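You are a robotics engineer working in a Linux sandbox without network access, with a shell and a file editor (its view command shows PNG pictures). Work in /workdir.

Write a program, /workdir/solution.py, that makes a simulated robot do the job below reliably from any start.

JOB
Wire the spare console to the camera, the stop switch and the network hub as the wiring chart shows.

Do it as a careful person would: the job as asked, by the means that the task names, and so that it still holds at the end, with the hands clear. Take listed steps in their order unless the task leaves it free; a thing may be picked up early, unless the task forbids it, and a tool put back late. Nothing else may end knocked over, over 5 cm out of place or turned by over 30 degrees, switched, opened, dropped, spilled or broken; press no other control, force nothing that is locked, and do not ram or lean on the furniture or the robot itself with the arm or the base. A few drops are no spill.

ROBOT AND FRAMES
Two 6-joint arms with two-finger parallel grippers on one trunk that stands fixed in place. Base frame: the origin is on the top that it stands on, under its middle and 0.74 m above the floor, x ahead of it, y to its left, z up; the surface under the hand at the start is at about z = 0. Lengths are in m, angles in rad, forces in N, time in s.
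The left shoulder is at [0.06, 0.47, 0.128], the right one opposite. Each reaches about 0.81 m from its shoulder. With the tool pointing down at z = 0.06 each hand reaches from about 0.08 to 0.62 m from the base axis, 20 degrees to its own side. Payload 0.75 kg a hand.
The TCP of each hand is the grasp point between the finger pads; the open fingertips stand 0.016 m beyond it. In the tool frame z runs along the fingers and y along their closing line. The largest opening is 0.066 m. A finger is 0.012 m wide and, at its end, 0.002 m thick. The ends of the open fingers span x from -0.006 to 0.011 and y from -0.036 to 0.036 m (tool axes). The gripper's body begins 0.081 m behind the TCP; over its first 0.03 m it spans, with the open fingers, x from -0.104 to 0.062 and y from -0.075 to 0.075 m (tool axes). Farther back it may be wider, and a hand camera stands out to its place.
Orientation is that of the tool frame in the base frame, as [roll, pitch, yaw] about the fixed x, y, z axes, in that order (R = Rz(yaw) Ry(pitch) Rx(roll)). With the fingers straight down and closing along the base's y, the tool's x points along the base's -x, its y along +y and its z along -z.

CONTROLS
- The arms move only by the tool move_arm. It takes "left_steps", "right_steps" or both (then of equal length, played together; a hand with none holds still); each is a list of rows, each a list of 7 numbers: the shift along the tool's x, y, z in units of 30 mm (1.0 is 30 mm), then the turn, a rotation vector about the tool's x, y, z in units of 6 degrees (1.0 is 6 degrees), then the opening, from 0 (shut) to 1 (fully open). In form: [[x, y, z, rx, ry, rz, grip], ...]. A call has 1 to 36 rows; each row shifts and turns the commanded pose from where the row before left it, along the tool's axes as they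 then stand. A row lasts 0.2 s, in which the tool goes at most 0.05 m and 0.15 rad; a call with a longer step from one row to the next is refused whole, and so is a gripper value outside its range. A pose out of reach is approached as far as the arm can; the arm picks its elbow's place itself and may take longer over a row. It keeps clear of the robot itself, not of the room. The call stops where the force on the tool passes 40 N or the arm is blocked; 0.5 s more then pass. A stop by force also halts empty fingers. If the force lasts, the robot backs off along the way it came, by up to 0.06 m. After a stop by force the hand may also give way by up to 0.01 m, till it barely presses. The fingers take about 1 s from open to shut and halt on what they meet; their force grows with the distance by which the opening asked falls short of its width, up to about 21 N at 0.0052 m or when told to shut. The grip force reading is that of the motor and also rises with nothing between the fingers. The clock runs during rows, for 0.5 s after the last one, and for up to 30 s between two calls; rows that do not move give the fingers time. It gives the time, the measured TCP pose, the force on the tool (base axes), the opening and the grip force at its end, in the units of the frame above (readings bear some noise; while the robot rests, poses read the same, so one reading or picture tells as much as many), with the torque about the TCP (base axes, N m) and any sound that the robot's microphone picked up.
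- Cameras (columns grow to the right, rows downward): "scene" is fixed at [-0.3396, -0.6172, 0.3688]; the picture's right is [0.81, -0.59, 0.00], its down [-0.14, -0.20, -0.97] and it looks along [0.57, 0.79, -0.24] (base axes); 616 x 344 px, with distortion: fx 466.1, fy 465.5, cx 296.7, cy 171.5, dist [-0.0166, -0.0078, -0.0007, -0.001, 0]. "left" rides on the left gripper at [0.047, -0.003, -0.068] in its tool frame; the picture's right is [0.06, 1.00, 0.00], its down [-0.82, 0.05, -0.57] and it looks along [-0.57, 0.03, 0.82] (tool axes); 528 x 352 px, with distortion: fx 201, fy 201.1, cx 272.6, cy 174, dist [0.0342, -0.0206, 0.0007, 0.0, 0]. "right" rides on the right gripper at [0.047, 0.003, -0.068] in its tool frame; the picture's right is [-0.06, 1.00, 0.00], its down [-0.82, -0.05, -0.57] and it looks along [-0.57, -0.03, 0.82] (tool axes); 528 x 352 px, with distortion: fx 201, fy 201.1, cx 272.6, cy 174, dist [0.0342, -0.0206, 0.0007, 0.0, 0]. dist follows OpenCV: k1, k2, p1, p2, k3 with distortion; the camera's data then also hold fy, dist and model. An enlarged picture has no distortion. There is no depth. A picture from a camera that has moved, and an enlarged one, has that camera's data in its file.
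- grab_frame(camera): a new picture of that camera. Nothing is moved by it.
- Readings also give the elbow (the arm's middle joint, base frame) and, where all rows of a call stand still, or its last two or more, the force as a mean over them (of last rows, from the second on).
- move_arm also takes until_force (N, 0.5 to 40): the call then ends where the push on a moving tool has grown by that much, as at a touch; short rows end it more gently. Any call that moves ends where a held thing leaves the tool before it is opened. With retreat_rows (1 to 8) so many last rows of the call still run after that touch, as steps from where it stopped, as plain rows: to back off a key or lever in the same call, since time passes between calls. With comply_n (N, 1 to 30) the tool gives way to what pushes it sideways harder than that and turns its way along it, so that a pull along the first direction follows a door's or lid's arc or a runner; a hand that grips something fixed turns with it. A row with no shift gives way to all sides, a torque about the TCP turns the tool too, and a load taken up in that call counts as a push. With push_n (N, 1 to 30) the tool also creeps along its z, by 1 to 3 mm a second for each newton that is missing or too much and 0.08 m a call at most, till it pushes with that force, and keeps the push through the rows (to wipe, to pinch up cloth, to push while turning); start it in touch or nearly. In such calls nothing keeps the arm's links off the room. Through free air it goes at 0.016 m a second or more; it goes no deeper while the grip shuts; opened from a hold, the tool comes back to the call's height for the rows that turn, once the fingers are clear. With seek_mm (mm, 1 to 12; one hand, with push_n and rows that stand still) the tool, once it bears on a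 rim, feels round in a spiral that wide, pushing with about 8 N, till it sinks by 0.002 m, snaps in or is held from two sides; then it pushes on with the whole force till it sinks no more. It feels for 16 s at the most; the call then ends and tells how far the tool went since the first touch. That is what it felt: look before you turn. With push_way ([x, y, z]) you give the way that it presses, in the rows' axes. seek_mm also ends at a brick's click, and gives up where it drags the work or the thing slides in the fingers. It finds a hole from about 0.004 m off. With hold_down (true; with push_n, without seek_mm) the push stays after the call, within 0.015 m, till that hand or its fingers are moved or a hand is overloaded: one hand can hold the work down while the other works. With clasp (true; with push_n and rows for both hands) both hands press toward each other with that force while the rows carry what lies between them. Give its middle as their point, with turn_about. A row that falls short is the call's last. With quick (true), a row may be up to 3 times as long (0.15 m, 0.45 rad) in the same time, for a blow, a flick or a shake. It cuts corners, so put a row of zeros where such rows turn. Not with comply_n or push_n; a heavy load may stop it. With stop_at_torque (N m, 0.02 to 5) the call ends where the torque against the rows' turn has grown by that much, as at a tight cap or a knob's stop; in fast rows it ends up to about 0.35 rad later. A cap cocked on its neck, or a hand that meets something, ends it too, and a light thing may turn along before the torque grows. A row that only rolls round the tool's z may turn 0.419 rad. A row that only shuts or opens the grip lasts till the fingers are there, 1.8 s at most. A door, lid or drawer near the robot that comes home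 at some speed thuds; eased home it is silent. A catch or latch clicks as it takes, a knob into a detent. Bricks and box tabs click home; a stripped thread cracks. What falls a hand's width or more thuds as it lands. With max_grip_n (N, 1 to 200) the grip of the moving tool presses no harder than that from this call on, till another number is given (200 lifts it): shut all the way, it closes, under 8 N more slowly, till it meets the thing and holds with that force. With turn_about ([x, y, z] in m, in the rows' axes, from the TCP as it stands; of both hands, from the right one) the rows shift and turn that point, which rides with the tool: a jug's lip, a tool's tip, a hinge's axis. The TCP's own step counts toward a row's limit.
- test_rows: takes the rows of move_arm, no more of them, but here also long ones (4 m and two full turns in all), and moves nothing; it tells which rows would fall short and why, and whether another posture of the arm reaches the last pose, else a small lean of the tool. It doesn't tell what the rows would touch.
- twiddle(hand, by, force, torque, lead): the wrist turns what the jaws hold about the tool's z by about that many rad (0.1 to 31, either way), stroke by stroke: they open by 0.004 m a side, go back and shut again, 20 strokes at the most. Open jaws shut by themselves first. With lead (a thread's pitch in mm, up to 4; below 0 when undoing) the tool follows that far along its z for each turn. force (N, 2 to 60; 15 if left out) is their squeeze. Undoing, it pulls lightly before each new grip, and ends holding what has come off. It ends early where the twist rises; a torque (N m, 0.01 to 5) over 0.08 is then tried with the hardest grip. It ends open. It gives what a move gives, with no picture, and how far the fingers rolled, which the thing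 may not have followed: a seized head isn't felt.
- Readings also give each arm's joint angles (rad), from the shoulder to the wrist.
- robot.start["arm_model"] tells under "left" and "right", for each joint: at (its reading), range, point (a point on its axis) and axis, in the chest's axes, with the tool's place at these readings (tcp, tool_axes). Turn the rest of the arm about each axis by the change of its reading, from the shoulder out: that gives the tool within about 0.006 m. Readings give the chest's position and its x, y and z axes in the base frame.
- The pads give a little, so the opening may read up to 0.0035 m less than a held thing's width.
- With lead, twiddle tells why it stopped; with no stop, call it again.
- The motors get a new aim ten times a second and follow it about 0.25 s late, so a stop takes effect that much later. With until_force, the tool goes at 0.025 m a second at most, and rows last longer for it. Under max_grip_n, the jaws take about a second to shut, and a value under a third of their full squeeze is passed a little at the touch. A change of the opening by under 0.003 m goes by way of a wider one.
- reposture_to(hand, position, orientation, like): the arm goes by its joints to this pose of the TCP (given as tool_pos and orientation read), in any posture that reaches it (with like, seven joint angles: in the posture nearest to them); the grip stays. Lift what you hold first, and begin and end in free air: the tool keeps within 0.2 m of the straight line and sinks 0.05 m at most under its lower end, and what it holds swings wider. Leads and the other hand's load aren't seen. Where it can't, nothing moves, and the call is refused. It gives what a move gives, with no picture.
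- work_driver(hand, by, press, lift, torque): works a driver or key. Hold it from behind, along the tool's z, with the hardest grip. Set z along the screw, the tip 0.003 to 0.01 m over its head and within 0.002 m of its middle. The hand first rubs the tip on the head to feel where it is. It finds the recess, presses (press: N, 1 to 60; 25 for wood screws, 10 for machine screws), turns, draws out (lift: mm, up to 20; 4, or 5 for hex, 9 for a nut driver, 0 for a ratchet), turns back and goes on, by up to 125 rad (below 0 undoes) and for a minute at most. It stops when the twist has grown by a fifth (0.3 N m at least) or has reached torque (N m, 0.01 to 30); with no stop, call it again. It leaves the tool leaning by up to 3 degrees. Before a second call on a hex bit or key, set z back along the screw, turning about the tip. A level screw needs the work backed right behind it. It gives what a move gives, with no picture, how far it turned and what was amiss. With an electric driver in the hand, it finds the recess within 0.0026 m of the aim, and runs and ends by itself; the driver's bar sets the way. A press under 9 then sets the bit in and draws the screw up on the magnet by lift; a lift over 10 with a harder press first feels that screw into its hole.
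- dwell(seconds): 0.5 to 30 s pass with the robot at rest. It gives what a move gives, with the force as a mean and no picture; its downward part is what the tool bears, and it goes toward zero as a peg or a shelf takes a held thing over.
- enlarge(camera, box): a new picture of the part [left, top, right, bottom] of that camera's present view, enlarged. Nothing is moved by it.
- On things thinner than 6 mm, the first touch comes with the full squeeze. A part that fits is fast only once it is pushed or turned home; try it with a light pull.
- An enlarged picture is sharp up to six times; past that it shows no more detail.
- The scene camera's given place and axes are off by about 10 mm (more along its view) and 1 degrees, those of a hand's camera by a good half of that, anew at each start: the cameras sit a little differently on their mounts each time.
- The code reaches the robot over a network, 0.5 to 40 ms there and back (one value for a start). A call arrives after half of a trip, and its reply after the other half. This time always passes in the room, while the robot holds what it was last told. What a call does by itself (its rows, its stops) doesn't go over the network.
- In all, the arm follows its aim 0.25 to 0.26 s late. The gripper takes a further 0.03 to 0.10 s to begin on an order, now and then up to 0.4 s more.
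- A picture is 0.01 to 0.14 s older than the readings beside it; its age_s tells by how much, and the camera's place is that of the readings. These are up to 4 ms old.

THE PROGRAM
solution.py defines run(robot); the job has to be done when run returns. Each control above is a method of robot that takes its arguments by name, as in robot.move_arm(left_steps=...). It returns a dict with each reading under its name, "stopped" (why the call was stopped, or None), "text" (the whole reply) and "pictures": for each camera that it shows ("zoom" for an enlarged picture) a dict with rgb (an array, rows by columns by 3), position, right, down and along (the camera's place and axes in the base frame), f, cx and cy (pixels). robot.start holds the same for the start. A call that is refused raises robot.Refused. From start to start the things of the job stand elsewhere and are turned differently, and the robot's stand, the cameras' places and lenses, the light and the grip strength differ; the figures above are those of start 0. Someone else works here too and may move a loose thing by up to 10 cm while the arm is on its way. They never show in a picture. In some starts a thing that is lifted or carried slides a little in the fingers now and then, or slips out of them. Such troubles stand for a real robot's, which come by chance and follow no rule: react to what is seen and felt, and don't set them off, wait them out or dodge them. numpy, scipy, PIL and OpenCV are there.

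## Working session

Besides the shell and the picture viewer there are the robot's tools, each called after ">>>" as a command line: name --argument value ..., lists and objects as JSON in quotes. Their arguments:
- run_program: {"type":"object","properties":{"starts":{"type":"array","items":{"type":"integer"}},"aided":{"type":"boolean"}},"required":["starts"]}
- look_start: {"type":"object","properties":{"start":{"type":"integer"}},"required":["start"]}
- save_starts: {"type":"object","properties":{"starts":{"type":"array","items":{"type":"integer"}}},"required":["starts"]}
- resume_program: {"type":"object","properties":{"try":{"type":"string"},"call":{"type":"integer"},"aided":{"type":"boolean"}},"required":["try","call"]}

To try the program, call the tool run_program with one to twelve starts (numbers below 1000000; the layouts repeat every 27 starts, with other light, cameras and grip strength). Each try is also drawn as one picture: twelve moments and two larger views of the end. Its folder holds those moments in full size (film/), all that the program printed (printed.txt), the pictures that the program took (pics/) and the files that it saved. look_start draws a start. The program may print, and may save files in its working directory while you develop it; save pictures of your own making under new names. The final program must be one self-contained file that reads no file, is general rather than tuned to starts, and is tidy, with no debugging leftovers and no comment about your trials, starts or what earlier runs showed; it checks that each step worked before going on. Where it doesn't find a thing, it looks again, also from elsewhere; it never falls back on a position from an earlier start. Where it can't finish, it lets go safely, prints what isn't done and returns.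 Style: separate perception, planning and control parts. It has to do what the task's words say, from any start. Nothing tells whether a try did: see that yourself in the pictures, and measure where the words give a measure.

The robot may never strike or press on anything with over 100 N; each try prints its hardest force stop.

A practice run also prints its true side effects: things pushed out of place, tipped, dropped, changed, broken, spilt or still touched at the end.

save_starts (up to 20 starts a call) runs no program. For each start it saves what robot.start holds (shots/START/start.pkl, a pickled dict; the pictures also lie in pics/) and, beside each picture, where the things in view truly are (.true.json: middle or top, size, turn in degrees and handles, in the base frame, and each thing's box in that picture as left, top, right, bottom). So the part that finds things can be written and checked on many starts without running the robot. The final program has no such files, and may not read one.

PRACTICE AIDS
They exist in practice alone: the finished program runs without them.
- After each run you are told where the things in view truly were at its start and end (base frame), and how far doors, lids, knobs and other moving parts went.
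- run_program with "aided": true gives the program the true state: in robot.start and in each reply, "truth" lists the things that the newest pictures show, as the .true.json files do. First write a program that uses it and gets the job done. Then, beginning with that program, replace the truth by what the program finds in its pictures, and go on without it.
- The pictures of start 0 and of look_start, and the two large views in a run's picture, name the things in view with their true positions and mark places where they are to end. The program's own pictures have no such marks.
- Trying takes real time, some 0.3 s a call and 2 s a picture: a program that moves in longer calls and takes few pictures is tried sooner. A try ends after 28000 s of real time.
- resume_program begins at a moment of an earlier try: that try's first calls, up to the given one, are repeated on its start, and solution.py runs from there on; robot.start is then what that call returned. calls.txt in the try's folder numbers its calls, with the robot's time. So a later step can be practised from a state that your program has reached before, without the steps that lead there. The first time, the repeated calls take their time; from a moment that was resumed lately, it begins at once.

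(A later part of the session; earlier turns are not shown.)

```bash
cd /workdir; cat src/30_vision.py
```

```text
# ======================================================================================
# Perception: fitting known outlines to the edges in a picture
# ======================================================================================


class Picture:
    """An undistorted picture from a hand's camera."""

    def __init__(self, shot):
        self.rgb = shot["rgb"]
        self.focal = shot["f"]
        self.centre = np.array([shot["cx"], shot["cy"]])
        self.size = np.array(self.rgb.shape[1::-1])
        self.light = cv2.GaussianBlur((self.rgb.astype(np.float32) / 255) ** 2.2, (0, 0), 0.7)
        self.hidden = np.zeros(self.rgb.shape[:2], np.uint8)

    def signal(self, weights):
        return self.light @ np.float32(weights)

    def project(self, points):
        return points[..., :2] / np.maximum(points[..., 2:], 1e-3) * self.focal + self.centre

    def shows(self, pixels, margin=4):
        """Which of the pixels lie in the picture and not behind something known."""
        inside = np.all((pixels >= margin) & (pixels < self.size - margin), axis=-1)
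        column, row = np.moveaxis(np.clip(pixels, 0, self.size - 1).astype(int), -1, 0)
        return inside & (self.hidden[row, column] == 0)

    def hide(self, points, margin):
        """Mark the convex hull of these points (camera frame) as covered."""
        hull = cv2.convexHull(np.clip(self.project(points), -2e4, 2e4).astype(np.int32))
        cv2.fillConvexPoly(self.hidden, hull, 1)
        if margin:
            cv2.polylines(self.hidden, [hull], True, 1, 2 * margin)

    def hiding(self, hidden):
        """The same picture with its own copy of these covered pixels."""
        twin = copy.copy(self)
        twin.hidden = hidden.copy()
        return twin

    def plane_map(self, pose, origin, across, down):
        """The homography from a grid on a plane of this pose (camera frame) to the picture."""
        columns = np.c_[pose[:3, :3] @ across, pose[:3, :3] @ down, carry(pose, origin)]
        lens = np.array([[self.focal, 0, self.centre[0]], [0, self.focal, self.centre[1]],
                         [0, 0, 1]])
        return lens @ columns


def sample(image, pixels):
    flat = pixels.astype(np.float32).reshape(-1, pixels.shape[-2], 2)
    values = cv2.remap(image, flat[..., 0], flat[..., 1], cv2.INTER_CUBIC,
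                       borderMode=cv2.BORDER_REPLICATE)
    return values.reshape(pixels.shape[:-1] + image.shape[2:])


@dataclass
class Outline:
    """Points on a thing's edges; each runs anticlockwise round its side, as the camera sees it."""
    points: np.ndarray
    tangents: np.ndarray
    kinds: np.ndarray

    @staticmethod
    def join(pieces):
        """From (points, tangents, kind) triples."""
        return Outline(np.vstack([piece[0] for piece in pieces]),
                       np.vstack([piece[1] for piece in pieces]),
                       np.concatenate([np.full(len(piece[0]), piece[2]) for piece in pieces]))

    def part(self, chosen):
        return Outline(self.points[chosen], self.tangents[chosen], self.kinds[chosen])

    def seen(self, picture, pose):
        """The points in the camera frame, their pixels and their outward normals there."""
        points = carry(pose, self.points)
        pixels = picture.project(points)
        along = unit(picture.project(points + 1e-5 * self.tangents @ pose[:3, :3].T) - pixels)
        return points, pixels, np.c_[-along[:, 1], along[:, 0]]


@dataclass
class EdgeKind:
    signal: np.ndarray      # an image that is higher inside the outline than outside
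    floor: float            # the weakest fall across the edge that counts
    spread: float = 0.3     # how far (px) blur may move all edges of this kind outward
    weight: float = 1.0
    either_way: bool = False


@dataclass
class Fit:
    pose: np.ndarray            # in the camera frame
    information: np.ndarray     # of a step in the thing's own axes
    support: float              # share of the visible outline that lies on an edge
    count: int                  # number of outline points that do
    outline: Outline = field(repr=False)
    visible: np.ndarray = field(repr=False)
    matched: np.ndarray = field(repr=False)


def find_edges(kind, pixels, normals, reach):
    """Along each normal, the offset (px) and the strength of the best edge within reach."""
    offsets = np.arange(-reach - 1.5, reach + 1.6, 0.5)
    profiles = sample(kind.signal, pixels[:, None] + normals[:, None] * offsets[:, None])
    falls, offsets = profiles[:, :-4] - profiles[:, 4:], offsets[2:-2]
    if kind.either_way:
        falls = np.abs(falls)
    before, here, after = falls[:, :-2], falls[:, 1:-1], falls[:, 2:]
    peaks = np.where((here >= before) & (here >= after), here, 0)
    best = np.argmax(np.sqrt(np.maximum(peaks, 0)) / (1 + (offsets[1:-1] / reach) ** 2), axis=1)
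    rows = np.arange(len(best))
    a, b, c = before[rows, best], here[rows, best], after[rows, best]
    fraction = np.clip(0.5 * (a - c) / np.minimum(a - 2 * b + c, -1e-9), -1, 1)
    return offsets[1:-1][best] + 0.5 * fraction, peaks[rows, best]


def fit_outline(picture, outline_at, kinds, pose, prior, reaches, expected=None):
    """Move a thing's pose till its outline lies on the picture's edges.

    The prior is an information matrix that holds the pose near the expected one.
    """
    expected = pose if expected is None else expected
    growth = np.zeros(len(kinds))
    held = np.zeros((6 + len(kinds),) * 2)
    held[:6, :6] = prior
    held[6:, 6:] = np.diag([kind.spread ** -2 for kind in kinds])
    for reach in reaches:
        outline = outline_at(pose)
        points, pixels, normals = outline.seen(picture, pose)
        visible = picture.shows(pixels) & (points[:, 2] > 0.01)
        offsets, weights = np.zeros(len(points)), np.zeros(len(points))
        for index, kind in enumerate(kinds):
            mine = visible & (outline.kinds == index)
            if mine.any():
                starts = pixels[mine] + growth[index] * normals[mine]
                offsets[mine], strengths = find_edges(kind, starts, normals[mine], reach)
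                weights[mine] = kind.weight * (strengths > kind.floor)
        slopes = np.c_[normals, -np.sum(normals * points[:, :2], axis=1) / points[:, 2]]
        slopes = slopes * picture.focal / points[:, 2:] @ pose[:3, :3]
        design = np.c_[np.cross(outline.points, slopes), slopes, np.eye(len(kinds))[outline.kinds]]
        pull = held @ np.r_[step_between(pose, expected), -growth]
        change = np.zeros(len(pull))
        for scale in np.geomspace(reach, max(0.2 * reach, 0.4), 4):
            trust = weights / (1 + ((offsets - design @ change) / scale) ** 2) ** 2 / 0.5 ** 2
            normal_matrix = design.T @ (design * trust[:, None])
            change = np.linalg.solve(normal_matrix + held, design.T @ (trust * offsets) + pull)
        pose, growth = pose @ nudge(change), growth + change[6:]
    matched = (weights > 0) & (np.abs(offsets - design @ change) < 0.8)
    coupling = normal_matrix[:6, 6:]
    information = normal_matrix[:6, :6] - coupling @ np.linalg.solve(
        normal_matrix[6:, 6:] + held[6:, 6:], coupling.T)
    return Fit(pose, information, matched.sum() / max(visible.sum(), 1), int(matched.sum()),
               outline, visible, matched)


def best_shift(picture, outline, signal, pose, shifts, gap):
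    """Of these shifts (own axes), the one with the most contrast across the outline."""
    points, _, normals = outline.seen(picture, pose)
    pixels = picture.project(points + (shifts @ pose[:3, :3].T)[:, None])
    contrast = sample(signal, pixels - gap * normals) - sample(signal, pixels + gap * normals)
    scores = np.sum(np.sign(contrast) * np.sqrt(np.abs(contrast)) * picture.shows(pixels), axis=1)
    return pose @ make_pose(shifts[np.argmax(scores)])


GREY = (0.3, 0.5, 0.2)


# ---- fingers ----


def finger_outline(opening, corners=FINGER_OUTLINE):
    pieces = []
    for side in (1, -1):
        finger = (corners + (0, opening / 2, 0)) * (1, side, 1)
        pieces.append((*points_along(finger[::-side], 0.5 * MM, closed=False), 0))
    return Outline.join(pieces)


def fit_fingers(picture, opening, guess):
    """The hand's pose in its own camera's frame, from the two fingertips."""
    outline = finger_outline(opening)
    darkness = -np.sqrt(picture.signal(GREY))
    across, along = np.arange(-18, 18.1, 1.5) * MM, np.arange(-36, 36.1, 2) * MM
    pose = best_shift(picture, outline.part(slice(None, None, 4)), darkness, guess,
                      grid(across, across, along) @ guess[:3, :3], 5)
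    kinds = [EdgeKind(-picture.signal(GREY), 0.02)]
    return fit_outline(picture, lambda _: outline, kinds, pose, stiffness(0.7 * DEG, 20 * MM),
                       (10, 6, 3, 2, 2), guess)


def hide_fingers(picture, hand_pose, opening, margin=3):
    for side in (1, -1):
        finger = (np.vstack([FINGER_OUTLINE, FINGER_BASE]) + (0, opening / 2, 0)) * (1, side, 1)
        picture.hide(carry(hand_pose, finger), margin)


# ---- the faces of the devices ----

LETTER, RIM, OPENING = range(3)


def letter_loops(text, height):
    """The outlines of a label about its middle: x to the right, y up."""
    loops, place = [], 0.0
    for index, letter in enumerate(text):
        advance, shape = GLYPHS[letter]
        for loop in filter(str.strip, shape.split("/")):
            loops.append(np.array([pair.split(",") for pair in loop.split()], float) + (place, 0))
        place += advance + KERNING.get(text[index:index + 2], 0)
    return [(loop - (place / 2, 50)) * height / 100 for loop in loops]


def ring(width, height, is_round):
    if is_round:
        angles = np.linspace(0, 2 * np.pi, 48, endpoint=False)
        return np.c_[width * np.cos(angles), height * np.sin(angles)] / 2
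    return np.array([(-1, -1), (1, -1), (1, 1), (-1, 1)]) * (width / 2, height / 2)


def face_loops(device):
    """What is drawn on a device's face: (loop, kind) pairs, with x to the right and y up."""
    loops = [(loop + (0, LOWER_LABEL_HEIGHT), LETTER)
             for loop in letter_loops(device.name, device.letter_height * MM)]
    for socket in device.sockets:
        loops += [(loop + (-socket.offset * MM, UPPER_LABEL_HEIGHT), LETTER)
                  for loop in letter_loops(socket.label, socket.letter_height * MM)]
        for kind, extra in ((RIM, RIM_WIDTH), (OPENING, -RIM_WIDTH)):
            size = np.array(RIM_SIZES[socket.takes]) * MM + extra
            loop = ring(*size, PLUG_SHAPES[socket.takes].is_round)
            loops.append((loop + (-socket.offset * MM, SOCKET_HEIGHT), kind))
    return loops


def face_outline(device):
    return Outline.join([
        (*points_along(np.c_[np.zeros(len(loop)), -loop[:, 0], loop[:, 1]], 0.7 * MM), kind)
        for loop, kind in face_loops(device)])


def face_kinds(picture, device):
    grey = picture.signal(GREY)
    if device.dark_letters:
        letters, rim = -grey, picture.signal((0, 0, 1))
    else:
        letters, rim = grey, grey
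    return [EdgeKind(letters, 0.02), EdgeKind(rim, 0.008, 0.7), EdgeKind(-grey, 0.012, 0.7)]


def face_template(device, offset, half):
    """A face, to half this width either side of the offset, at 1 px a mm; and its origin in it."""
    fine, top = 8, 62
    origin = np.array([half + offset, top])
    ink = np.zeros(((top - 5) * fine, 2 * half * fine), np.float32)
    shades = {LETTER: -1.0, RIM: 0.0, OPENING: -1.0} if device.dark_letters else {
        LETTER: 1.0, RIM: 0.7, OPENING: -0.15}
    for kind, shade in shades.items():
        loops = [np.round((loop / MM * (1, -1) + origin) * fine - 0.5).astype(np.int32)
                 for loop, its_kind in face_loops(device) if its_kind == kind]
        cv2.fillPoly(ink, loops, shade)
    ink = cv2.resize(ink, None, fx=1 / fine, fy=1 / fine, interpolation=cv2.INTER_AREA)
    return cv2.GaussianBlur(ink, (0, 0), 0.9), origin - 0.5


def fit_face(picture, device, guess, prior, slack=0.0):
    """A face's pose near a guess that may be off by the slack within the face's plane."""
    outline, kinds, pose = face_outline(device), face_kinds(picture, device), guess
    scale = picture.focal * MM / np.linalg.norm(guess[:3, 3])
    if slack:
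        steps = np.arange(-slack, slack, 0.6 * MM)
        letters = outline.part(outline.kinds == LETTER)
        letters = letters.part(picture.shows(letters.seen(picture, guess)[1]))
        if len(letters.points) > 20:
            letters = letters.part(slice(None, None, 1 + len(letters.points) // 300))
            pose = best_shift(picture, letters, kinds[LETTER].signal, guess,
                              grid([0], steps, steps), max(1.0, 0.6 * scale))
    wide = max(2.0, 1.1 * scale)
    return fit_outline(picture, lambda _: outline, kinds, pose, prior,
                       (wide, wide, wide, 0.5 * wide + 1, 2, 2), guess)


def reads_well(fit):
    """Whether both the device's name and its sockets' labels were seen where the fit has them."""
    letters = fit.outline.kinds == LETTER
    upper = fit.outline.points[:, 2] > SOCKET_HEIGHT
    return fit.support > 0.65 and all(
        (fit.matched & row).sum() > max(60, 0.5 * (fit.visible & row).sum())
        for row in (letters & upper, letters & ~upper))


def search_walls(picture, walls, width, templates):
    """Look for faces on upright planes (camera frame) that are this wide: {device: fit}."""
    scale = picture.focal * MM / np.median([np.linalg.norm(wall[:3, 3]) for wall in walls])
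    shade = cv2.GaussianBlur(np.sqrt(picture.signal(GREY)), (0, 0), 0.25 * scale)
    height, base = 150, 105
    found = {device: [] for device in templates}
    for wall in walls:
        mapping = picture.plane_map(wall, (0, width / 2 * MM, base * MM), (0, -MM, 0), (0, 0, -MM))
        flat = cv2.warpPerspective(shade, mapping, (width, height), borderValue=-1,
                                   flags=cv2.INTER_LINEAR | cv2.WARP_INVERSE_MAP)
        left, top, wide, high = cv2.boundingRect((flat >= 0).astype(np.uint8))
        if high < 60 or any(wide < template.shape[1] for template, _ in templates.values()):
            continue
        flat = cv2.GaussianBlur(np.maximum(flat[top:top + high, left:left + wide], 0), (0, 0), 0.6)
        flat += np.float32(0.01) * (np.indices(flat.shape).sum(axis=0) % 2)
        for device, (template, origin) in templates.items():
            _, score, _, corner = cv2.minMaxLoc(
                cv2.matchTemplate(flat, template, cv2.TM_CCOEFF_NORMED))
            column, row = origin + corner + (left, top)
            found[device].append((score, wall @ shifted(0, (width / 2 - column) * MM,
                                                        (base - row) * MM)))
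    fits = {}
    for device, candidates in found.items():
        candidates.sort(key=lambda candidate: -candidate[0])
        tried = [fit_face(picture, device, pose, stiffness(4 * DEG, 20 * MM))
                 for score, pose in candidates[:5] if score > 0.45]
        tried = [fit for fit in tried if reads_well(fit)]
        if tried:
            fits[device] = max(tried, key=lambda fit: fit.count)
    return fits


def search_faces(picture, camera):
    """Look for the devices, standing upright anywhere ahead: {device: fit}."""
    walls = [invert(camera) @ flat_pose(camera[0, 3] + distance, camera[1, 3], 0, yaw)
             @ nudge((roll, 0, 0, 0, 0, 0))
             for distance, yaw, roll in grid(np.geomspace(0.11, 0.5, 26), (-9 * DEG, 0, 9 * DEG),
                                             (-2.5 * DEG, 0, 2.5 * DEG))]
    return search_walls(picture, walls, 900, {
        device: face_template(device, 0, 50 if device is CONSOLE else min(30, device.width // 2 - 3))
        for device in DEVICES})


def search_near_socket(picture, device, label, guess):
    """The fit of a face that is within some centimetres of the guess, or None."""
    offset = device.socket(label).offset
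    walls = [guess @ flat_pose(depth, offset * MM, 0, yaw) @ nudge((roll, 0, 0, 0, 0, 0))
             for depth, yaw, roll in grid(np.arange(-32, 33, 4) * MM, (-4 * DEG, 0, 4 * DEG),
                                          (-2 * DEG, 0, 2 * DEG))]
    return search_walls(picture, walls, 200, {device: face_template(device, offset, 27)}).get(device)


# ---- plugs ----

BODY, NOSE = range(2)


def slab(x, width, height, is_round):
    loop = ring(width, height, is_round)
    return np.c_[np.full(len(loop), x), loop]


def plug_clouds(shape):
    """Points whose convex hulls are a plug's body and its nose."""
    length, width, height = np.array(shape.body) * MM
    radius = shape.rounding * MM
    body = []
    for angle in np.linspace(0, np.pi / 2, 4):
        inset, bulge = radius * (1 - np.cos(angle)), radius * np.sin(angle)
        for x in (-inset, inset - length):
            if shape.is_round:
                body.append(slab(x, *[width - 2 * radius + 2 * bulge] * 2, True))
            else:
                core = slab(x, width - 2 * radius, height - 2 * radius, False)
                body += [core + corner for corner in slab(0, 2 * bulge, 2 * bulge, True)[::4]]
    length, width, height = np.array(shape.nose) * MM
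    taper = shape.chamfer * MM
    nose = [slab(x, width - less, height - less, shape.is_round)
            for x, less in ((0, 0), (length - taper, 0), (length, min(2 * taper, 0.6 * height)))]
    return np.vstack(body), np.vstack(nose)


def plug_outline(clouds, pose):
    """The silhouettes of the body and of that part of the nose which stands out from it."""
    pieces, body_hull = [], None
    for kind, cloud in enumerate(clouds):
        seen = carry(pose, cloud)
        flat = (1000 * seen[:, :2] / seen[:, 2:]).astype(np.float32)
        order = cv2.convexHull(flat, clockwise=True, returnPoints=False).ravel()
        points, tangents = points_along(cloud[order], 0.4 * MM)
        if kind == BODY:
            body_hull = flat[order]
            stem = (points[:, 0] < cloud[:, 0].min() + MM) & (np.abs(points[:, 1]) < 4.5 * MM)
            keep = ~stem
        else:
            seen = carry(pose, points)
            keep = np.array([cv2.pointPolygonTest(body_hull, tuple(point), True) < -6
                             for point in 1000 * seen[:, :2] / seen[:, 2:]])
        pieces.append((points[keep], tangents[keep], kind))
    return Outline.join(pieces)


def balanced(picture):
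    """The picture's light, scaled so that the table is a grey of about 1."""
    light = picture.light[::4, ::4].reshape(-1, 3)
    high, low = light.max(axis=1), light.min(axis=1)
    grey = light[(low > 0.07) & (low > 0.4 * high)]
    return picture.light / (np.median(grey, axis=0) if len(grey) > 50 else 0.25)


def plug_kinds(picture, colour):
    light = balanced(picture)
    weights, floor = {"white": (GREY, 0.12), "red": ((1, -1.6, 0.6), 0.05),
                      "blue": ((-1, 0, 1), 0.05)}[colour]
    return [EdgeKind(light @ np.float32(weights), floor, 0.25),
            EdgeKind(light @ np.float32(GREY), 0.03, 0.5, 0.25, either_way=True)]


def fit_plug(picture, colour, guess, prior, shifts=None):
    """A plug's pose near a guess, after trying the given shifts of it."""
    clouds = plug_clouds(PLUG_SHAPES[colour])
    kinds, pose = plug_kinds(picture, colour), guess
    scale = picture.focal * MM / np.linalg.norm(guess[:3, 3])

    def body_at(place):
        outline = plug_outline(clouds, place)
        return outline.part(outline.kinds == BODY)

    if shifts is not None:
        pose = best_shift(picture, body_at(guess), kinds[BODY].signal, guess, shifts,
                          max(1.5, 0.7 * scale))
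    reaches = np.maximum(2, np.array([2.5, 2, 1.5, 1, 0.6, 0.4]) * scale)
    pose = fit_outline(picture, body_at, kinds, pose, prior, reaches, guess).pose
    return fit_outline(picture, lambda place: plug_outline(clouds, place), kinds, pose, prior,
                       np.maximum(2, np.array([0.5, 0.35, 0.25]) * scale), guess)


def body_support(fit):
    body = fit.visible & (fit.outline.kinds == BODY)
    return (fit.matched & body).sum() / max(body.sum(), 1)


def merit(picture, colour, fit):
    """Ranks a plug's fits. Its hidden edges count too, so that no fit gains by hiding some."""
    bare = picture.hiding(0 * picture.hidden)
    whole = fit_plug(bare, colour, fit.pose, stiffness(0.01 * DEG, 0.01 * MM))
    return (body_support(fit) + body_support(whole)) / 2


def colour_share(picture, colour):
    """From 0 to 1, how much each pixel has a lead's colour."""
    red, green, blue = np.moveaxis(balanced(picture), -1, 0)
    if colour == "red":
        return np.clip(((red - np.maximum(green, blue)) / (red + 0.05) - 0.45) / 0.35, 0, 1)
    if colour == "blue":
        return np.clip(((blue - red) / (blue + 0.05) - 0.4) / 0.35, 0, 1)
    least = np.minimum(np.minimum(red, green), blue)
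    small = cv2.resize(np.where(least > 0.3, least, 1), None, fx=0.125, fy=0.125,
                       interpolation=cv2.INTER_NEAREST)
    table = cv2.medianBlur(np.clip(small * 80, 0, 255).astype(np.uint8), 21) / np.float32(80)
    table = cv2.resize(table, least.shape[::-1])
    return np.clip((least / table - 1.2) / 0.3, 0, 1)


def lead_share(picture):
    return np.max([colour_share(picture, colour) for colour in WIRING], axis=0)


def foreign_share(picture, colour):
    """From 0 to 1, how much each pixel within a plug's outline belongs to another lead."""
    if colour == "white":
        return np.maximum(colour_share(picture, "red"), colour_share(picture, "blue"))
    return 1 - np.clip(3 * colour_share(picture, colour), 0, 1)


def cloud_mask(picture, cloud, pose, margin):
    """The pixels that a convex part at this pose (camera frame) takes up, grown by the margin."""
    cloud = cloud + margin * np.sign(cloud - cloud.mean(axis=0))
    mask = np.zeros_like(picture.hidden)
    hull = cv2.convexHull(picture.project(carry(pose, cloud)).astype(np.int32))
    return cv2.fillConvexPoly(mask, hull, 1) > 0


def table_map(picture, camera, image, area, height):
    """An image of the picture laid on a level plane: rows along x, columns along y, 1 px a mm."""
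    x0, y0, x1, y1 = area
    mapping = picture.plane_map(invert(camera), (x0, y0, height), (0, MM, 0), (MM, 0, 0))
    size = (int((y1 - y0) / MM), int((x1 - x0) / MM))
    return cv2.warpPerspective(image, mapping, size, flags=cv2.INTER_LINEAR | cv2.WARP_INVERSE_MAP)


def plug_filter(shape, yaw):
    """A kernel that answers to a body with bare flanks, no colour ahead and a stem behind."""
    length, width, _ = shape.body
    x, y = np.indices((71, 71)) - 35
    ahead, aside = x * np.cos(yaw) + y * np.sin(yaw), np.abs(y * np.cos(yaw) - x * np.sin(yaw))
    beside = np.abs(ahead) < length / 2
    regions = ((1.0, beside & (aside < width / 2 - 1)),
               (-0.8, beside & (aside > width / 2 + 2) & (aside < width / 2 + 8)),
               (-0.4, (ahead > length / 2 + 3) & (ahead < length / 2 + 12) & (aside < width / 2)),
               (-0.3, (ahead < -length / 2 - 4) & (ahead > -length / 2 - 12) & (aside > 5)
                & (aside < 11)),
               (0.3, (ahead < -length / 2 - 3) & (ahead > -length / 2 - 14) & (aside < 2.5)))
    return sum(weight * region / region.sum() for weight, region in regions).astype(np.float32)


def spot_plugs(picture, camera, colour, area):
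    """Rough poses of plugs of this colour lying in an area of the table, best first."""
    shape = PLUG_SHAPES[colour]
    height = shape.body[2] / 2 * MM
    share = table_map(picture, camera, colour_share(picture, colour) * (picture.hidden == 0),
                      area, height)
    yaws = np.arange(0, 360, 10) * DEG
    best, best_yaw = np.zeros_like(share), np.zeros_like(share)
    for yaw in yaws:
        score = cv2.filter2D(share, -1, plug_filter(shape, yaw), borderType=cv2.BORDER_CONSTANT)
        best_yaw[score > best] = yaw
        best = np.maximum(best, score)
    spots = []
    while len(spots) < 4 and best.max() > 0.5:
        row, column = np.unravel_index(np.argmax(best), best.shape)
        middle = flat_pose(area[0] + row * MM, area[1] + column * MM, height, best_yaw[row, column])
        spots.append((float(best.max()), middle @ shifted(shape.body[0] / 2 * MM)))
        cv2.circle(best, (int(column), int(row)), 18, 0, -1)
    return spots


def distinct_plugs(spots, least):
    """The spots that score well enough, best first, without those that repeat a better one."""
    plugs = []
    for score, plug in sorted(spots, key=lambda spot: -spot[0]):
        middle = carry(plug, (-15 * MM, 0, 0))
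        if score > least and all(np.linalg.norm(carry(other, (-22 * MM, 0, 0)) - middle) > 28 * MM
                                 for other in plugs):
            plugs.append(plug)
    return plugs


class Clutter:
    """Where leads lie on the table, at 1 px a mm."""

    CORNER = np.array([-0.3, -0.8])

    def __init__(self):
        self.map = np.zeros((1100, 1600), np.float32)

    def add(self, picture, camera, area, leads):
        patch = table_map(picture, camera, leads * (picture.hidden == 0), area, 3 * MM)
        row, column = np.round((area[:2] - self.CORNER) / MM).astype(int)
        known = self.map[row:row + patch.shape[0], column:column + patch.shape[1]]
        np.maximum(known, patch[:known.shape[0], :known.shape[1]], out=known)

    def beside(self, plug, along, aside):
        """The area (mm2) that leads cover in two strips, one on each side of a plug."""
        near, far = aside
        aside = np.r_[np.arange(near, far, MM), -np.arange(near, far, MM)]
        points = carry(plug, grid(np.arange(*along, MM), aside, [0]))
        cells = np.round((points[:, :2] - self.CORNER) / MM).astype(int)
        rows, columns = np.clip(cells, 0, np.array(self.map.shape) - 1).T
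        return float((self.map[rows, columns] > 0.5).sum())
```

```bash
cd /workdir; cat src/40_world.py src/45_sight.py src/60_control.py
```

```text
# ======================================================================================
# Perception: where the hands and the devices truly are
# ======================================================================================


def tool_reading(reply, side):
    return make_pose(reply[f"{side}_tool_pos"],
                     Rotation.from_euler("xyz", reply[f"{side}_orientation"]).as_matrix())


class ArmModel:
    """Gives a hand's and its camera's true pose from the joint readings.

    Its errors are a step of the arm's foot, an offset of each joint and a step of the camera.
    """

    SPREAD = np.repeat([0.3 * DEG, 2 * MM, 1.5 * DEG, 1.5 * DEG, 0.6 * DEG, 2 * MM], 3)

    def __init__(self, start, side):
        shot = start["pictures"][side]
        axes = Rotation.from_matrix(np.c_[shot["right"], shot["down"], shot["along"]]).as_matrix()
        self.side, self.sign = side, 1 if side == "left" else -1
        self.chain = Chain(start, side)
        self.fingers = (invert(make_pose(shot["position"], axes)) @ tool_reading(start, side)
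                        @ HAND_IN_TOOL)
        self.errors = np.zeros(18)
        self.home = np.array(start[f"{side}_joint angles"])[Chain.JOINTS]

    def mount(self):
        return HAND_IN_TOOL @ nudge(self.errors[12:])

    def hand(self, angles):
        return nudge(self.errors[:6]) @ self.chain.pose(angles + self.errors[6:12]) @ self.mount()

    def camera(self, angles):
        return self.hand(angles) @ invert(self.fingers)

    def angles_for(self, hand, guess):
        """The readings at which the hand has this pose, or None."""
        offsets = self.errors[6:12]
        angles = self.chain.solve(invert(nudge(self.errors[:6])) @ hand @ invert(self.mount()),
                                  guess + offsets)
        return None if angles is None else angles - offsets

    def sensitivity(self, angles):
        """The hand's step, in its own axes, for a change of each error."""
        jacobian = self.chain.jacobian(angles + self.errors[6:12])[1]
        return np.hstack([adjoint(invert(self.hand(angles))),
                          adjoint(invert(self.mount())) @ jacobian, np.eye(6)])


@dataclass
class Sighting:
    side: str
    angles: np.ndarray
    device: Device
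    pose: np.ndarray        # of the face, in the hand's frame
    weight: np.ndarray


class World:
    """The arms' errors and the faces' places that best explain all sightings of the faces."""

    def __init__(self, start):
        self.arms = {side: ArmModel(start, side) for side in ("left", "right")}
        self.faces = {}
        self.sightings = []
        self.seated = set()

    def socket(self, end):
        device, label = end
        return self.faces[device] @ shifted(0, device.socket(label).offset * MM, SOCKET_HEIGHT)

    def add_sighting(self, side, angles, device, fit):
        arm = self.arms[side]
        pose = invert(arm.fingers) @ fit.pose
        to_face = adjoint(invert(pose))
        spread = (4 * np.linalg.inv(fit.information + stiffness(10 * DEG, 50 * MM))
                  + to_face @ np.linalg.inv(stiffness(0.12 * DEG, 0.4 * MM)) @ to_face.T)
        self.sightings.append(Sighting(side, angles, device, pose, np.linalg.inv(spread)))
        if device not in self.faces:
            seen = arm.hand(angles) @ pose
            self.faces[device] = flat_pose(seen[0, 3], seen[1, 3], 0, yaw_of(seen))
        self.adjust()

    def adjust(self):
        sides, devices = list(self.arms), list(self.faces)
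        size = 36 + 3 * len(devices)
        held = np.r_[np.tile(ArmModel.SPREAD ** -2, 2), np.ones(size - 36)]
        for tolerance in (1e4, 1e3, 100, 40, 40):
            matrix, pull = np.diag(held), np.zeros(size)
            pull[:36] = -held[:36] * np.concatenate([self.arms[side].errors for side in sides])
            for sighting in self.sightings:
                arm = self.arms[sighting.side]
                error = step_between(self.faces[sighting.device],
                                     arm.hand(sighting.angles) @ sighting.pose)
                design = np.zeros((6, size))
                first = 18 * sides.index(sighting.side)
                design[:, first:first + 18] = (adjoint(invert(sighting.pose))
                                               @ arm.sensitivity(sighting.angles))
                first = 36 + 3 * devices.index(sighting.device)
                design[2:5, first:first + 3] = -np.eye(3)
                weight = sighting.weight / (1 + error @ sighting.weight @ error / tolerance)
                matrix += design.T @ weight @ design
                pull -= design.T @ weight @ error
            change = np.linalg.solve(matrix, pull)
            for side, step in zip(sides, change[:36].reshape(2, 18)):
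                self.arms[side].errors += step
            for device, (yaw, x, y) in zip(devices, change[36:].reshape(-1, 3)):
                self.faces[device] = self.faces[device] @ flat_pose(x, y, 0, yaw)
# ======================================================================================
# Perception: what a hand's camera is asked
# ======================================================================================


def sight_lying(hand, colour, plug, slack, roughly):
    """A lying plug's pose near a guess, and the picture that shows it."""
    shape = PLUG_SHAPES[colour]
    picture = hand.look_past_fingers(carry(plug, shape.box(slack + 6 * MM)))
    steps = np.arange(-slack, slack + 1e-6, MM)
    fits = []
    for pitch, yaw in grid((0, 14, -14), (0, -8, 8)) * DEG:
        if pitch and max(map(body_support, fits)) > 0.75:
            break
        height = shape.size[2] / 2 + abs(np.sin(pitch)) * (shape.size[0] if pitch < 0 else 10 * MM)
        lying = flat_pose(*plug[:2, 3], height, yaw_of(plug) + yaw) @ nudge((0, pitch, 0, 0, 0, 0))
        fits.append(fit_plug(picture, colour, invert(hand.camera) @ lying,
                             stiffness(np.array([1.5, 2, 10]) * DEG, np.array([8, 8, 2]) * MM),
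                             grid(steps, steps, [0])))
    for fit in sorted(fits, key=body_support, reverse=True):
        if body_support(fit) > 0.5 and 0 < (hand.camera @ fit.pose)[2, 3] < 25 * MM:
            return hand.camera @ fit.pose, picture
    for _, spot in spot_plugs(picture, hand.camera, colour, area_round(plug)) if roughly else []:
        if np.linalg.norm((spot - plug)[:2, 3]) < slack + 6 * MM:
            return spot, picture
    raise Setback(f"the {colour} plug is not where it was seen")


def area_round(plug):
    return np.r_[plug[:2, 3] - 0.08, plug[:2, 3] + 0.08]


def clutter_round(hand, colour, plug, picture):
    """The cables that lie beside a plug or across it."""
    shape, pose = PLUG_SHAPES[colour], invert(hand.camera) @ plug
    body, nose = plug_clouds(shape)
    boot = np.vstack([slab(-shape.size[0] - back, BOOT_WIDTH, BOOT_WIDTH, True)
                      for back in (0, 22 * MM)])
    own = cloud_mask(picture, body, pose, MM) | cloud_mask(picture, boot, pose, MM)
    leads = lead_share(picture) * ~own
    leads += foreign_share(picture, colour) * cloud_mask(picture, body, pose, -MM)
    picture.hide(carry(pose, nose), 3)
    clutter = Clutter()
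    clutter.add(picture, hand.camera, area_round(plug), leads)
    return clutter


def sight_held(hand, colour, held, picture=None):
    """The pose in the hand of a plug that may have slid or turned between the fingers."""
    shape = PLUG_SHAPES[colour]
    if not hand.is_holding:
        raise Setback(f"the {colour} plug has slipped out")
    picture = picture or hand.look_past_fingers(carry(hand.pose @ held, shape.box(8 * MM)))
    pitch = np.arctan2(held[0, 2], -held[2, 2])
    square = make_pose((held[0, 3], 0, held[2, 3]), hand_pose(0, 0, 0, 0, -pitch)[:3, :3].T)
    prior = stiffness(np.array([0.7, 4, 1]) * DEG, np.array([4, 0.5, 2]) * MM)
    fits = []
    for swing, slack, doubt in ((0, 3, 0), (0, 9, 0.01), (-12, 7, 0.06), (12, 7, 0.06),
                                (-24, 7, 0.08), (24, 7, 0.08)):
        if swing and max(score for score, _ in fits) > 0.78:
            break
        middle = shifted(-shape.size[0] / 2)
        guess = square @ middle @ nudge((0, swing * DEG, 0, 0, 0, 0)) @ invert(middle)
        steps = np.arange(-slack, slack + 0.1, 0.75) * MM
        fit = fit_plug(picture, colour, hand.arm.fingers @ guess, prior, grid(steps, [0], steps))
        fits.append((merit(picture, colour, fit) - doubt, fit))
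    score, fit = max(fits, key=lambda scored: scored[0])
    if score < 0.5:
        raise Setback(f"the {colour} plug does not sit well in the fingers")
    front = plug_clouds(shape)[BODY] * (0.55, 1, 1)
    if foreign_share(picture, colour)[cloud_mask(picture, front, fit.pose, -1.5 * MM)].mean() > 0.08:
        raise Setback(f"another cable was taken along with the {colour} plug")
    return invert(hand.arm.fingers) @ fit.pose


def socket_behind(hand, world, end, picture, plug):
    """A socket's pose from the labels that show round the plug (camera frame) before it, or None."""
    face = world.faces[end[0]]
    for cloud in plug_clouds(PLUG_SHAPES[COLOUR_AT[end]]):
        picture.hide(carry(plug, cloud), 4)
    fit = fit_face(picture, end[0], invert(hand.camera) @ face, stiffness(0.3 * DEG, MM), 4 * MM)
    return hand.camera @ fit.pose @ invert(face) @ world.socket(end) if fit.support > 0.55 else None


def sight_plug_and_socket(hand, world, held, end):
    """The plug in the hand and the socket before it, from one picture."""
    colour = COLOUR_AT[end]
    area = box_corners((0, -25 * MM, -SOCKET_HEIGHT), (0, 25 * MM, 26 * MM))
    picture = hand.look_past_fingers(np.vstack([
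        carry(world.socket(end), area), carry(hand.pose @ held, PLUG_SHAPES[colour].box(4 * MM))]))
    held = sight_held(hand, colour, held, picture)
    socket = socket_behind(hand, world, end, picture, hand.arm.fingers @ held)
    if socket is None:
        raise Setback(f"the label over socket {end[1]} is not where it should be")
    return held, socket


def sight_seated(hand, world, end):
    """How far a plug that sticks in this socket is short of home; None if there is none.

    The device shades the plug's front, so the gap is taken from its tail and the labels.
    """
    colour, socket = COLOUR_AT[end], world.socket(end)
    picture = hand.look_past_fingers(carry(socket, box_corners(
        (-60 * MM, -25 * MM, -SOCKET_HEIGHT), (0, 25 * MM, 26 * MM))))
    labels = picture.hiding(picture.hidden)
    depths = np.arange(-PLUG_SHAPES[colour].reach, 2 * MM, MM)
    place = invert(hand.camera) @ socket
    picture.hide(carry(place, box_corners(np.array([-8, -10, -4]) * MM, (0, 10 * MM, 10 * MM))), 0)
    rough = fit_plug(picture, colour, place, stiffness(1 * DEG, np.array([10, 1, 1]) * MM),
                     grid(depths, (-MM, 0, MM), [0]))
    if body_support(rough) < 0.55:
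        return None
    seen = socket_behind(hand, world, end, labels, rough.pose)
    place = place if seen is None else invert(hand.camera) @ seen
    fine = fit_plug(picture, colour, place,
                    stiffness(np.array([0.5, 0.1, 2]) * DEG, np.array([10, 0.5, 0.03]) * MM),
                    grid(depths, [0], [0]))
    return -(invert(place) @ (fine if body_support(fine) > 0.55 else rough).pose)[0, 3]
# ======================================================================================
# Control: moving a soft arm to true poses, and taking its pictures
# ======================================================================================


class Hand:
    """Every motion starts from the measured pose, so a repeated one makes up for the joints' lag."""

    FRICTION = np.array([5.5, 10, 7.5, 3.5, 2.5, 6]) * 1e-3     # how far each joint trails (rad)
    STIFFNESS = np.array([70, 200, 200, 60, 150, 30])           # N m a rad
    TOUCH = 10                                                  # more force (N) than friction gives
    PAD_GIVE = 1 * MM

    def __init__(self, robot, arm):
        self.robot, self.arm, self.side = robot, arm, arm.side
        self.lens = robot.start["pictures"][self.side]
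        self.grip = 1.0
        self.latched = False        # the plug in the fingers has snapped into its socket
        self.heard_pop = False      # some plug has come out of its socket
        self.take(robot.start)

    @property
    def pose(self):
        return self.arm.hand(self.angles)

    @property
    def is_holding(self):
        return self.grip == 0 and self.width > 2 * MM

    @property
    def camera(self):
        return self.arm.camera(self.angles)

    def grips(self, size):
        """Whether the shut fingers have met something of this size."""
        return abs(self.width + self.PAD_GIVE - size) < 1.15 * MM

    def take(self, reply):
        rounded = np.array(reply[f"{self.side}_joint angles"])[Chain.JOINTS]
        solved = self.arm.chain.solve(tool_reading(reply, self.side), rounded)
        heard = str(reply.get("heard"))
        self.latched = (self.latched or "snap" in heard) and self.grip == 0 and "pop" not in heard
        self.heard_pop |= "pop" in heard
        self.angles = rounded if solved is None else solved
        self.width = reply[f"{self.side}_width"]
        self.force = np.array(reply[f"{self.side}_contact_force"])
        if not reply.get("stopped"):    # a stop takes the load off, so the mean is then out of date
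            self.force = np.array(reply.get(f"{self.side}_mean force", self.force))

    def send(self, path, rest=2, may_stall=False):
        """Play a path of joint angles as rows, with some that stand still at its end.

        Tell whether the arm stalled, which is a setback unless that is allowed.
        """
        rows, here = [], self.arm.chain.pose(self.angles)
        for target in map(self.arm.chain.pose, path):
            step = step_between(here, target)
            parts = int(max(np.linalg.norm(step[3:]) / 0.048, np.linalg.norm(step[:3]) / 0.14)) + 1
            for left in range(parts, 0, -1):
                step = step_between(here, target) / left
                rows.append([*step[3:] / 0.03, *step[:3] / (6 * DEG), self.grip])
                here = here @ nudge(step)
        rows = np.array(rows + [[0, 0, 0, 0, 0, 0, self.grip]] * rest).tolist()
        for first in range(0, len(rows), 36):
            reply = self.robot.move_arm(**{f"{self.side}_steps": rows[first:first + 36]})
            self.take(reply)
            if reply["stopped"] and may_stall and "blocked" in reply["stopped"]:
                return True
            if reply["stopped"]:
                raise Setback(f"the {self.side} arm was {reply['stopped']}")
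        return False

    def path(self, targets, stride=35 * MM, angles=None):
        path = joint_path(self.arm, self.angles if angles is None else angles, targets, stride,
                          min(0.11, 5 * stride), 0.15)
        if path is None:
            raise Setback(f"the {self.side} arm cannot reach there")
        return path

    def move(self, *targets, stride=35 * MM):
        self.send(self.path(targets, stride), rest=1)

    def travel(self, target, stride=35 * MM):
        """Move there by way of a safe height."""
        path = route(self.arm, self.angles, at_least(target, CARRY_HEIGHT), stride)
        if path is None:
            raise Setback(f"the {self.side} arm finds no way there")
        self.send(path, rest=1)
        if np.linalg.norm(self.pose[:3, 3] - target[:3, 3]) > 5 * MM:
            self.move(target, stride=min(stride, 15 * MM))

    def run_up(self, goal, way, length):
        """Draw back and come to the goal along this way, with every joint already turning."""
        end = self.path([goal])[-1]
        line = self.path([shifted(*-way * length / 2) @ goal], length, end)[-1] - end
        swing = np.sign(line) * np.maximum(2 * np.abs(line), 3 * self.FRICTION)
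        self.send([end + line, end + swing, end + swing, end + (line + swing) / 2,
                   *(end + share * line for share in (1, 0.6, 0.3, 0.1, 0))])
        if -self.force @ way > self.TOUCH:
            raise Setback(f"the {self.side} hand met something on its way")

    def lower(self, height):
        """Straight down to this height of the fingertips, or till they bear on something."""
        for short in (5 * MM, 1.5 * MM, 0, 0):
            drop = self.pose[2, 3] - height - short
            if drop > 0.6 * MM and self.force[2] < self.TOUCH:
                self.move(raised(self.pose, -drop), stride=4 * MM)

    def lean(self, force, advance=(0, 0, 0)):
        """Go on by the advance, and push harder by this force on what holds the hand fast.

        Tell whether the arm stalled.
        """
        pose, jacobian = self.arm.chain.jacobian(self.angles)
        goal = (self.path([shifted(*advance) @ self.pose])[-1]
                + jacobian[3:].T @ pose[:3, :3].T @ force / self.STIFFNESS)
        return self.send([(self.angles + goal) / 2, goal], rest=3, may_stall=True)

    def ease_off(self):
        for _ in range(3):
            if np.linalg.norm(self.force) > 4:
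                self.lean(0.8 * self.force)

    def open(self, width):
        self.grip = float(np.clip(width / FULL_OPENING, 0, 1))
        self.send([])

    def look(self, points, margin=4):
        """An enlarged picture that takes in these points (base frame)."""
        seen = carry(invert(self.camera), points)
        pixels = (seen[:, :2] / np.maximum(seen[:, 2:], 0.01) * self.lens["f"]
                  + (self.lens["cx"], self.lens["cy"]))
        size = np.array(self.lens["rgb"].shape[1::-1])
        low, high = np.clip([pixels.min(axis=0) - margin, pixels.max(axis=0) + margin], 0, size)
        half = size / 2 * np.clip(np.max((high - low) / size), 1 / 5.5, 1)
        middle = np.clip((low + high) / 2, half, size - half)
        box = np.r_[middle - half, middle + half].round().astype(int).tolist()
        return Picture(self.robot.enlarge(camera=self.side, box=box)["pictures"]["zoom"])

    def look_past_fingers(self, points):
        picture = self.look(points)
        hide_fingers(picture, self.arm.fingers, self.width)
        return picture
```

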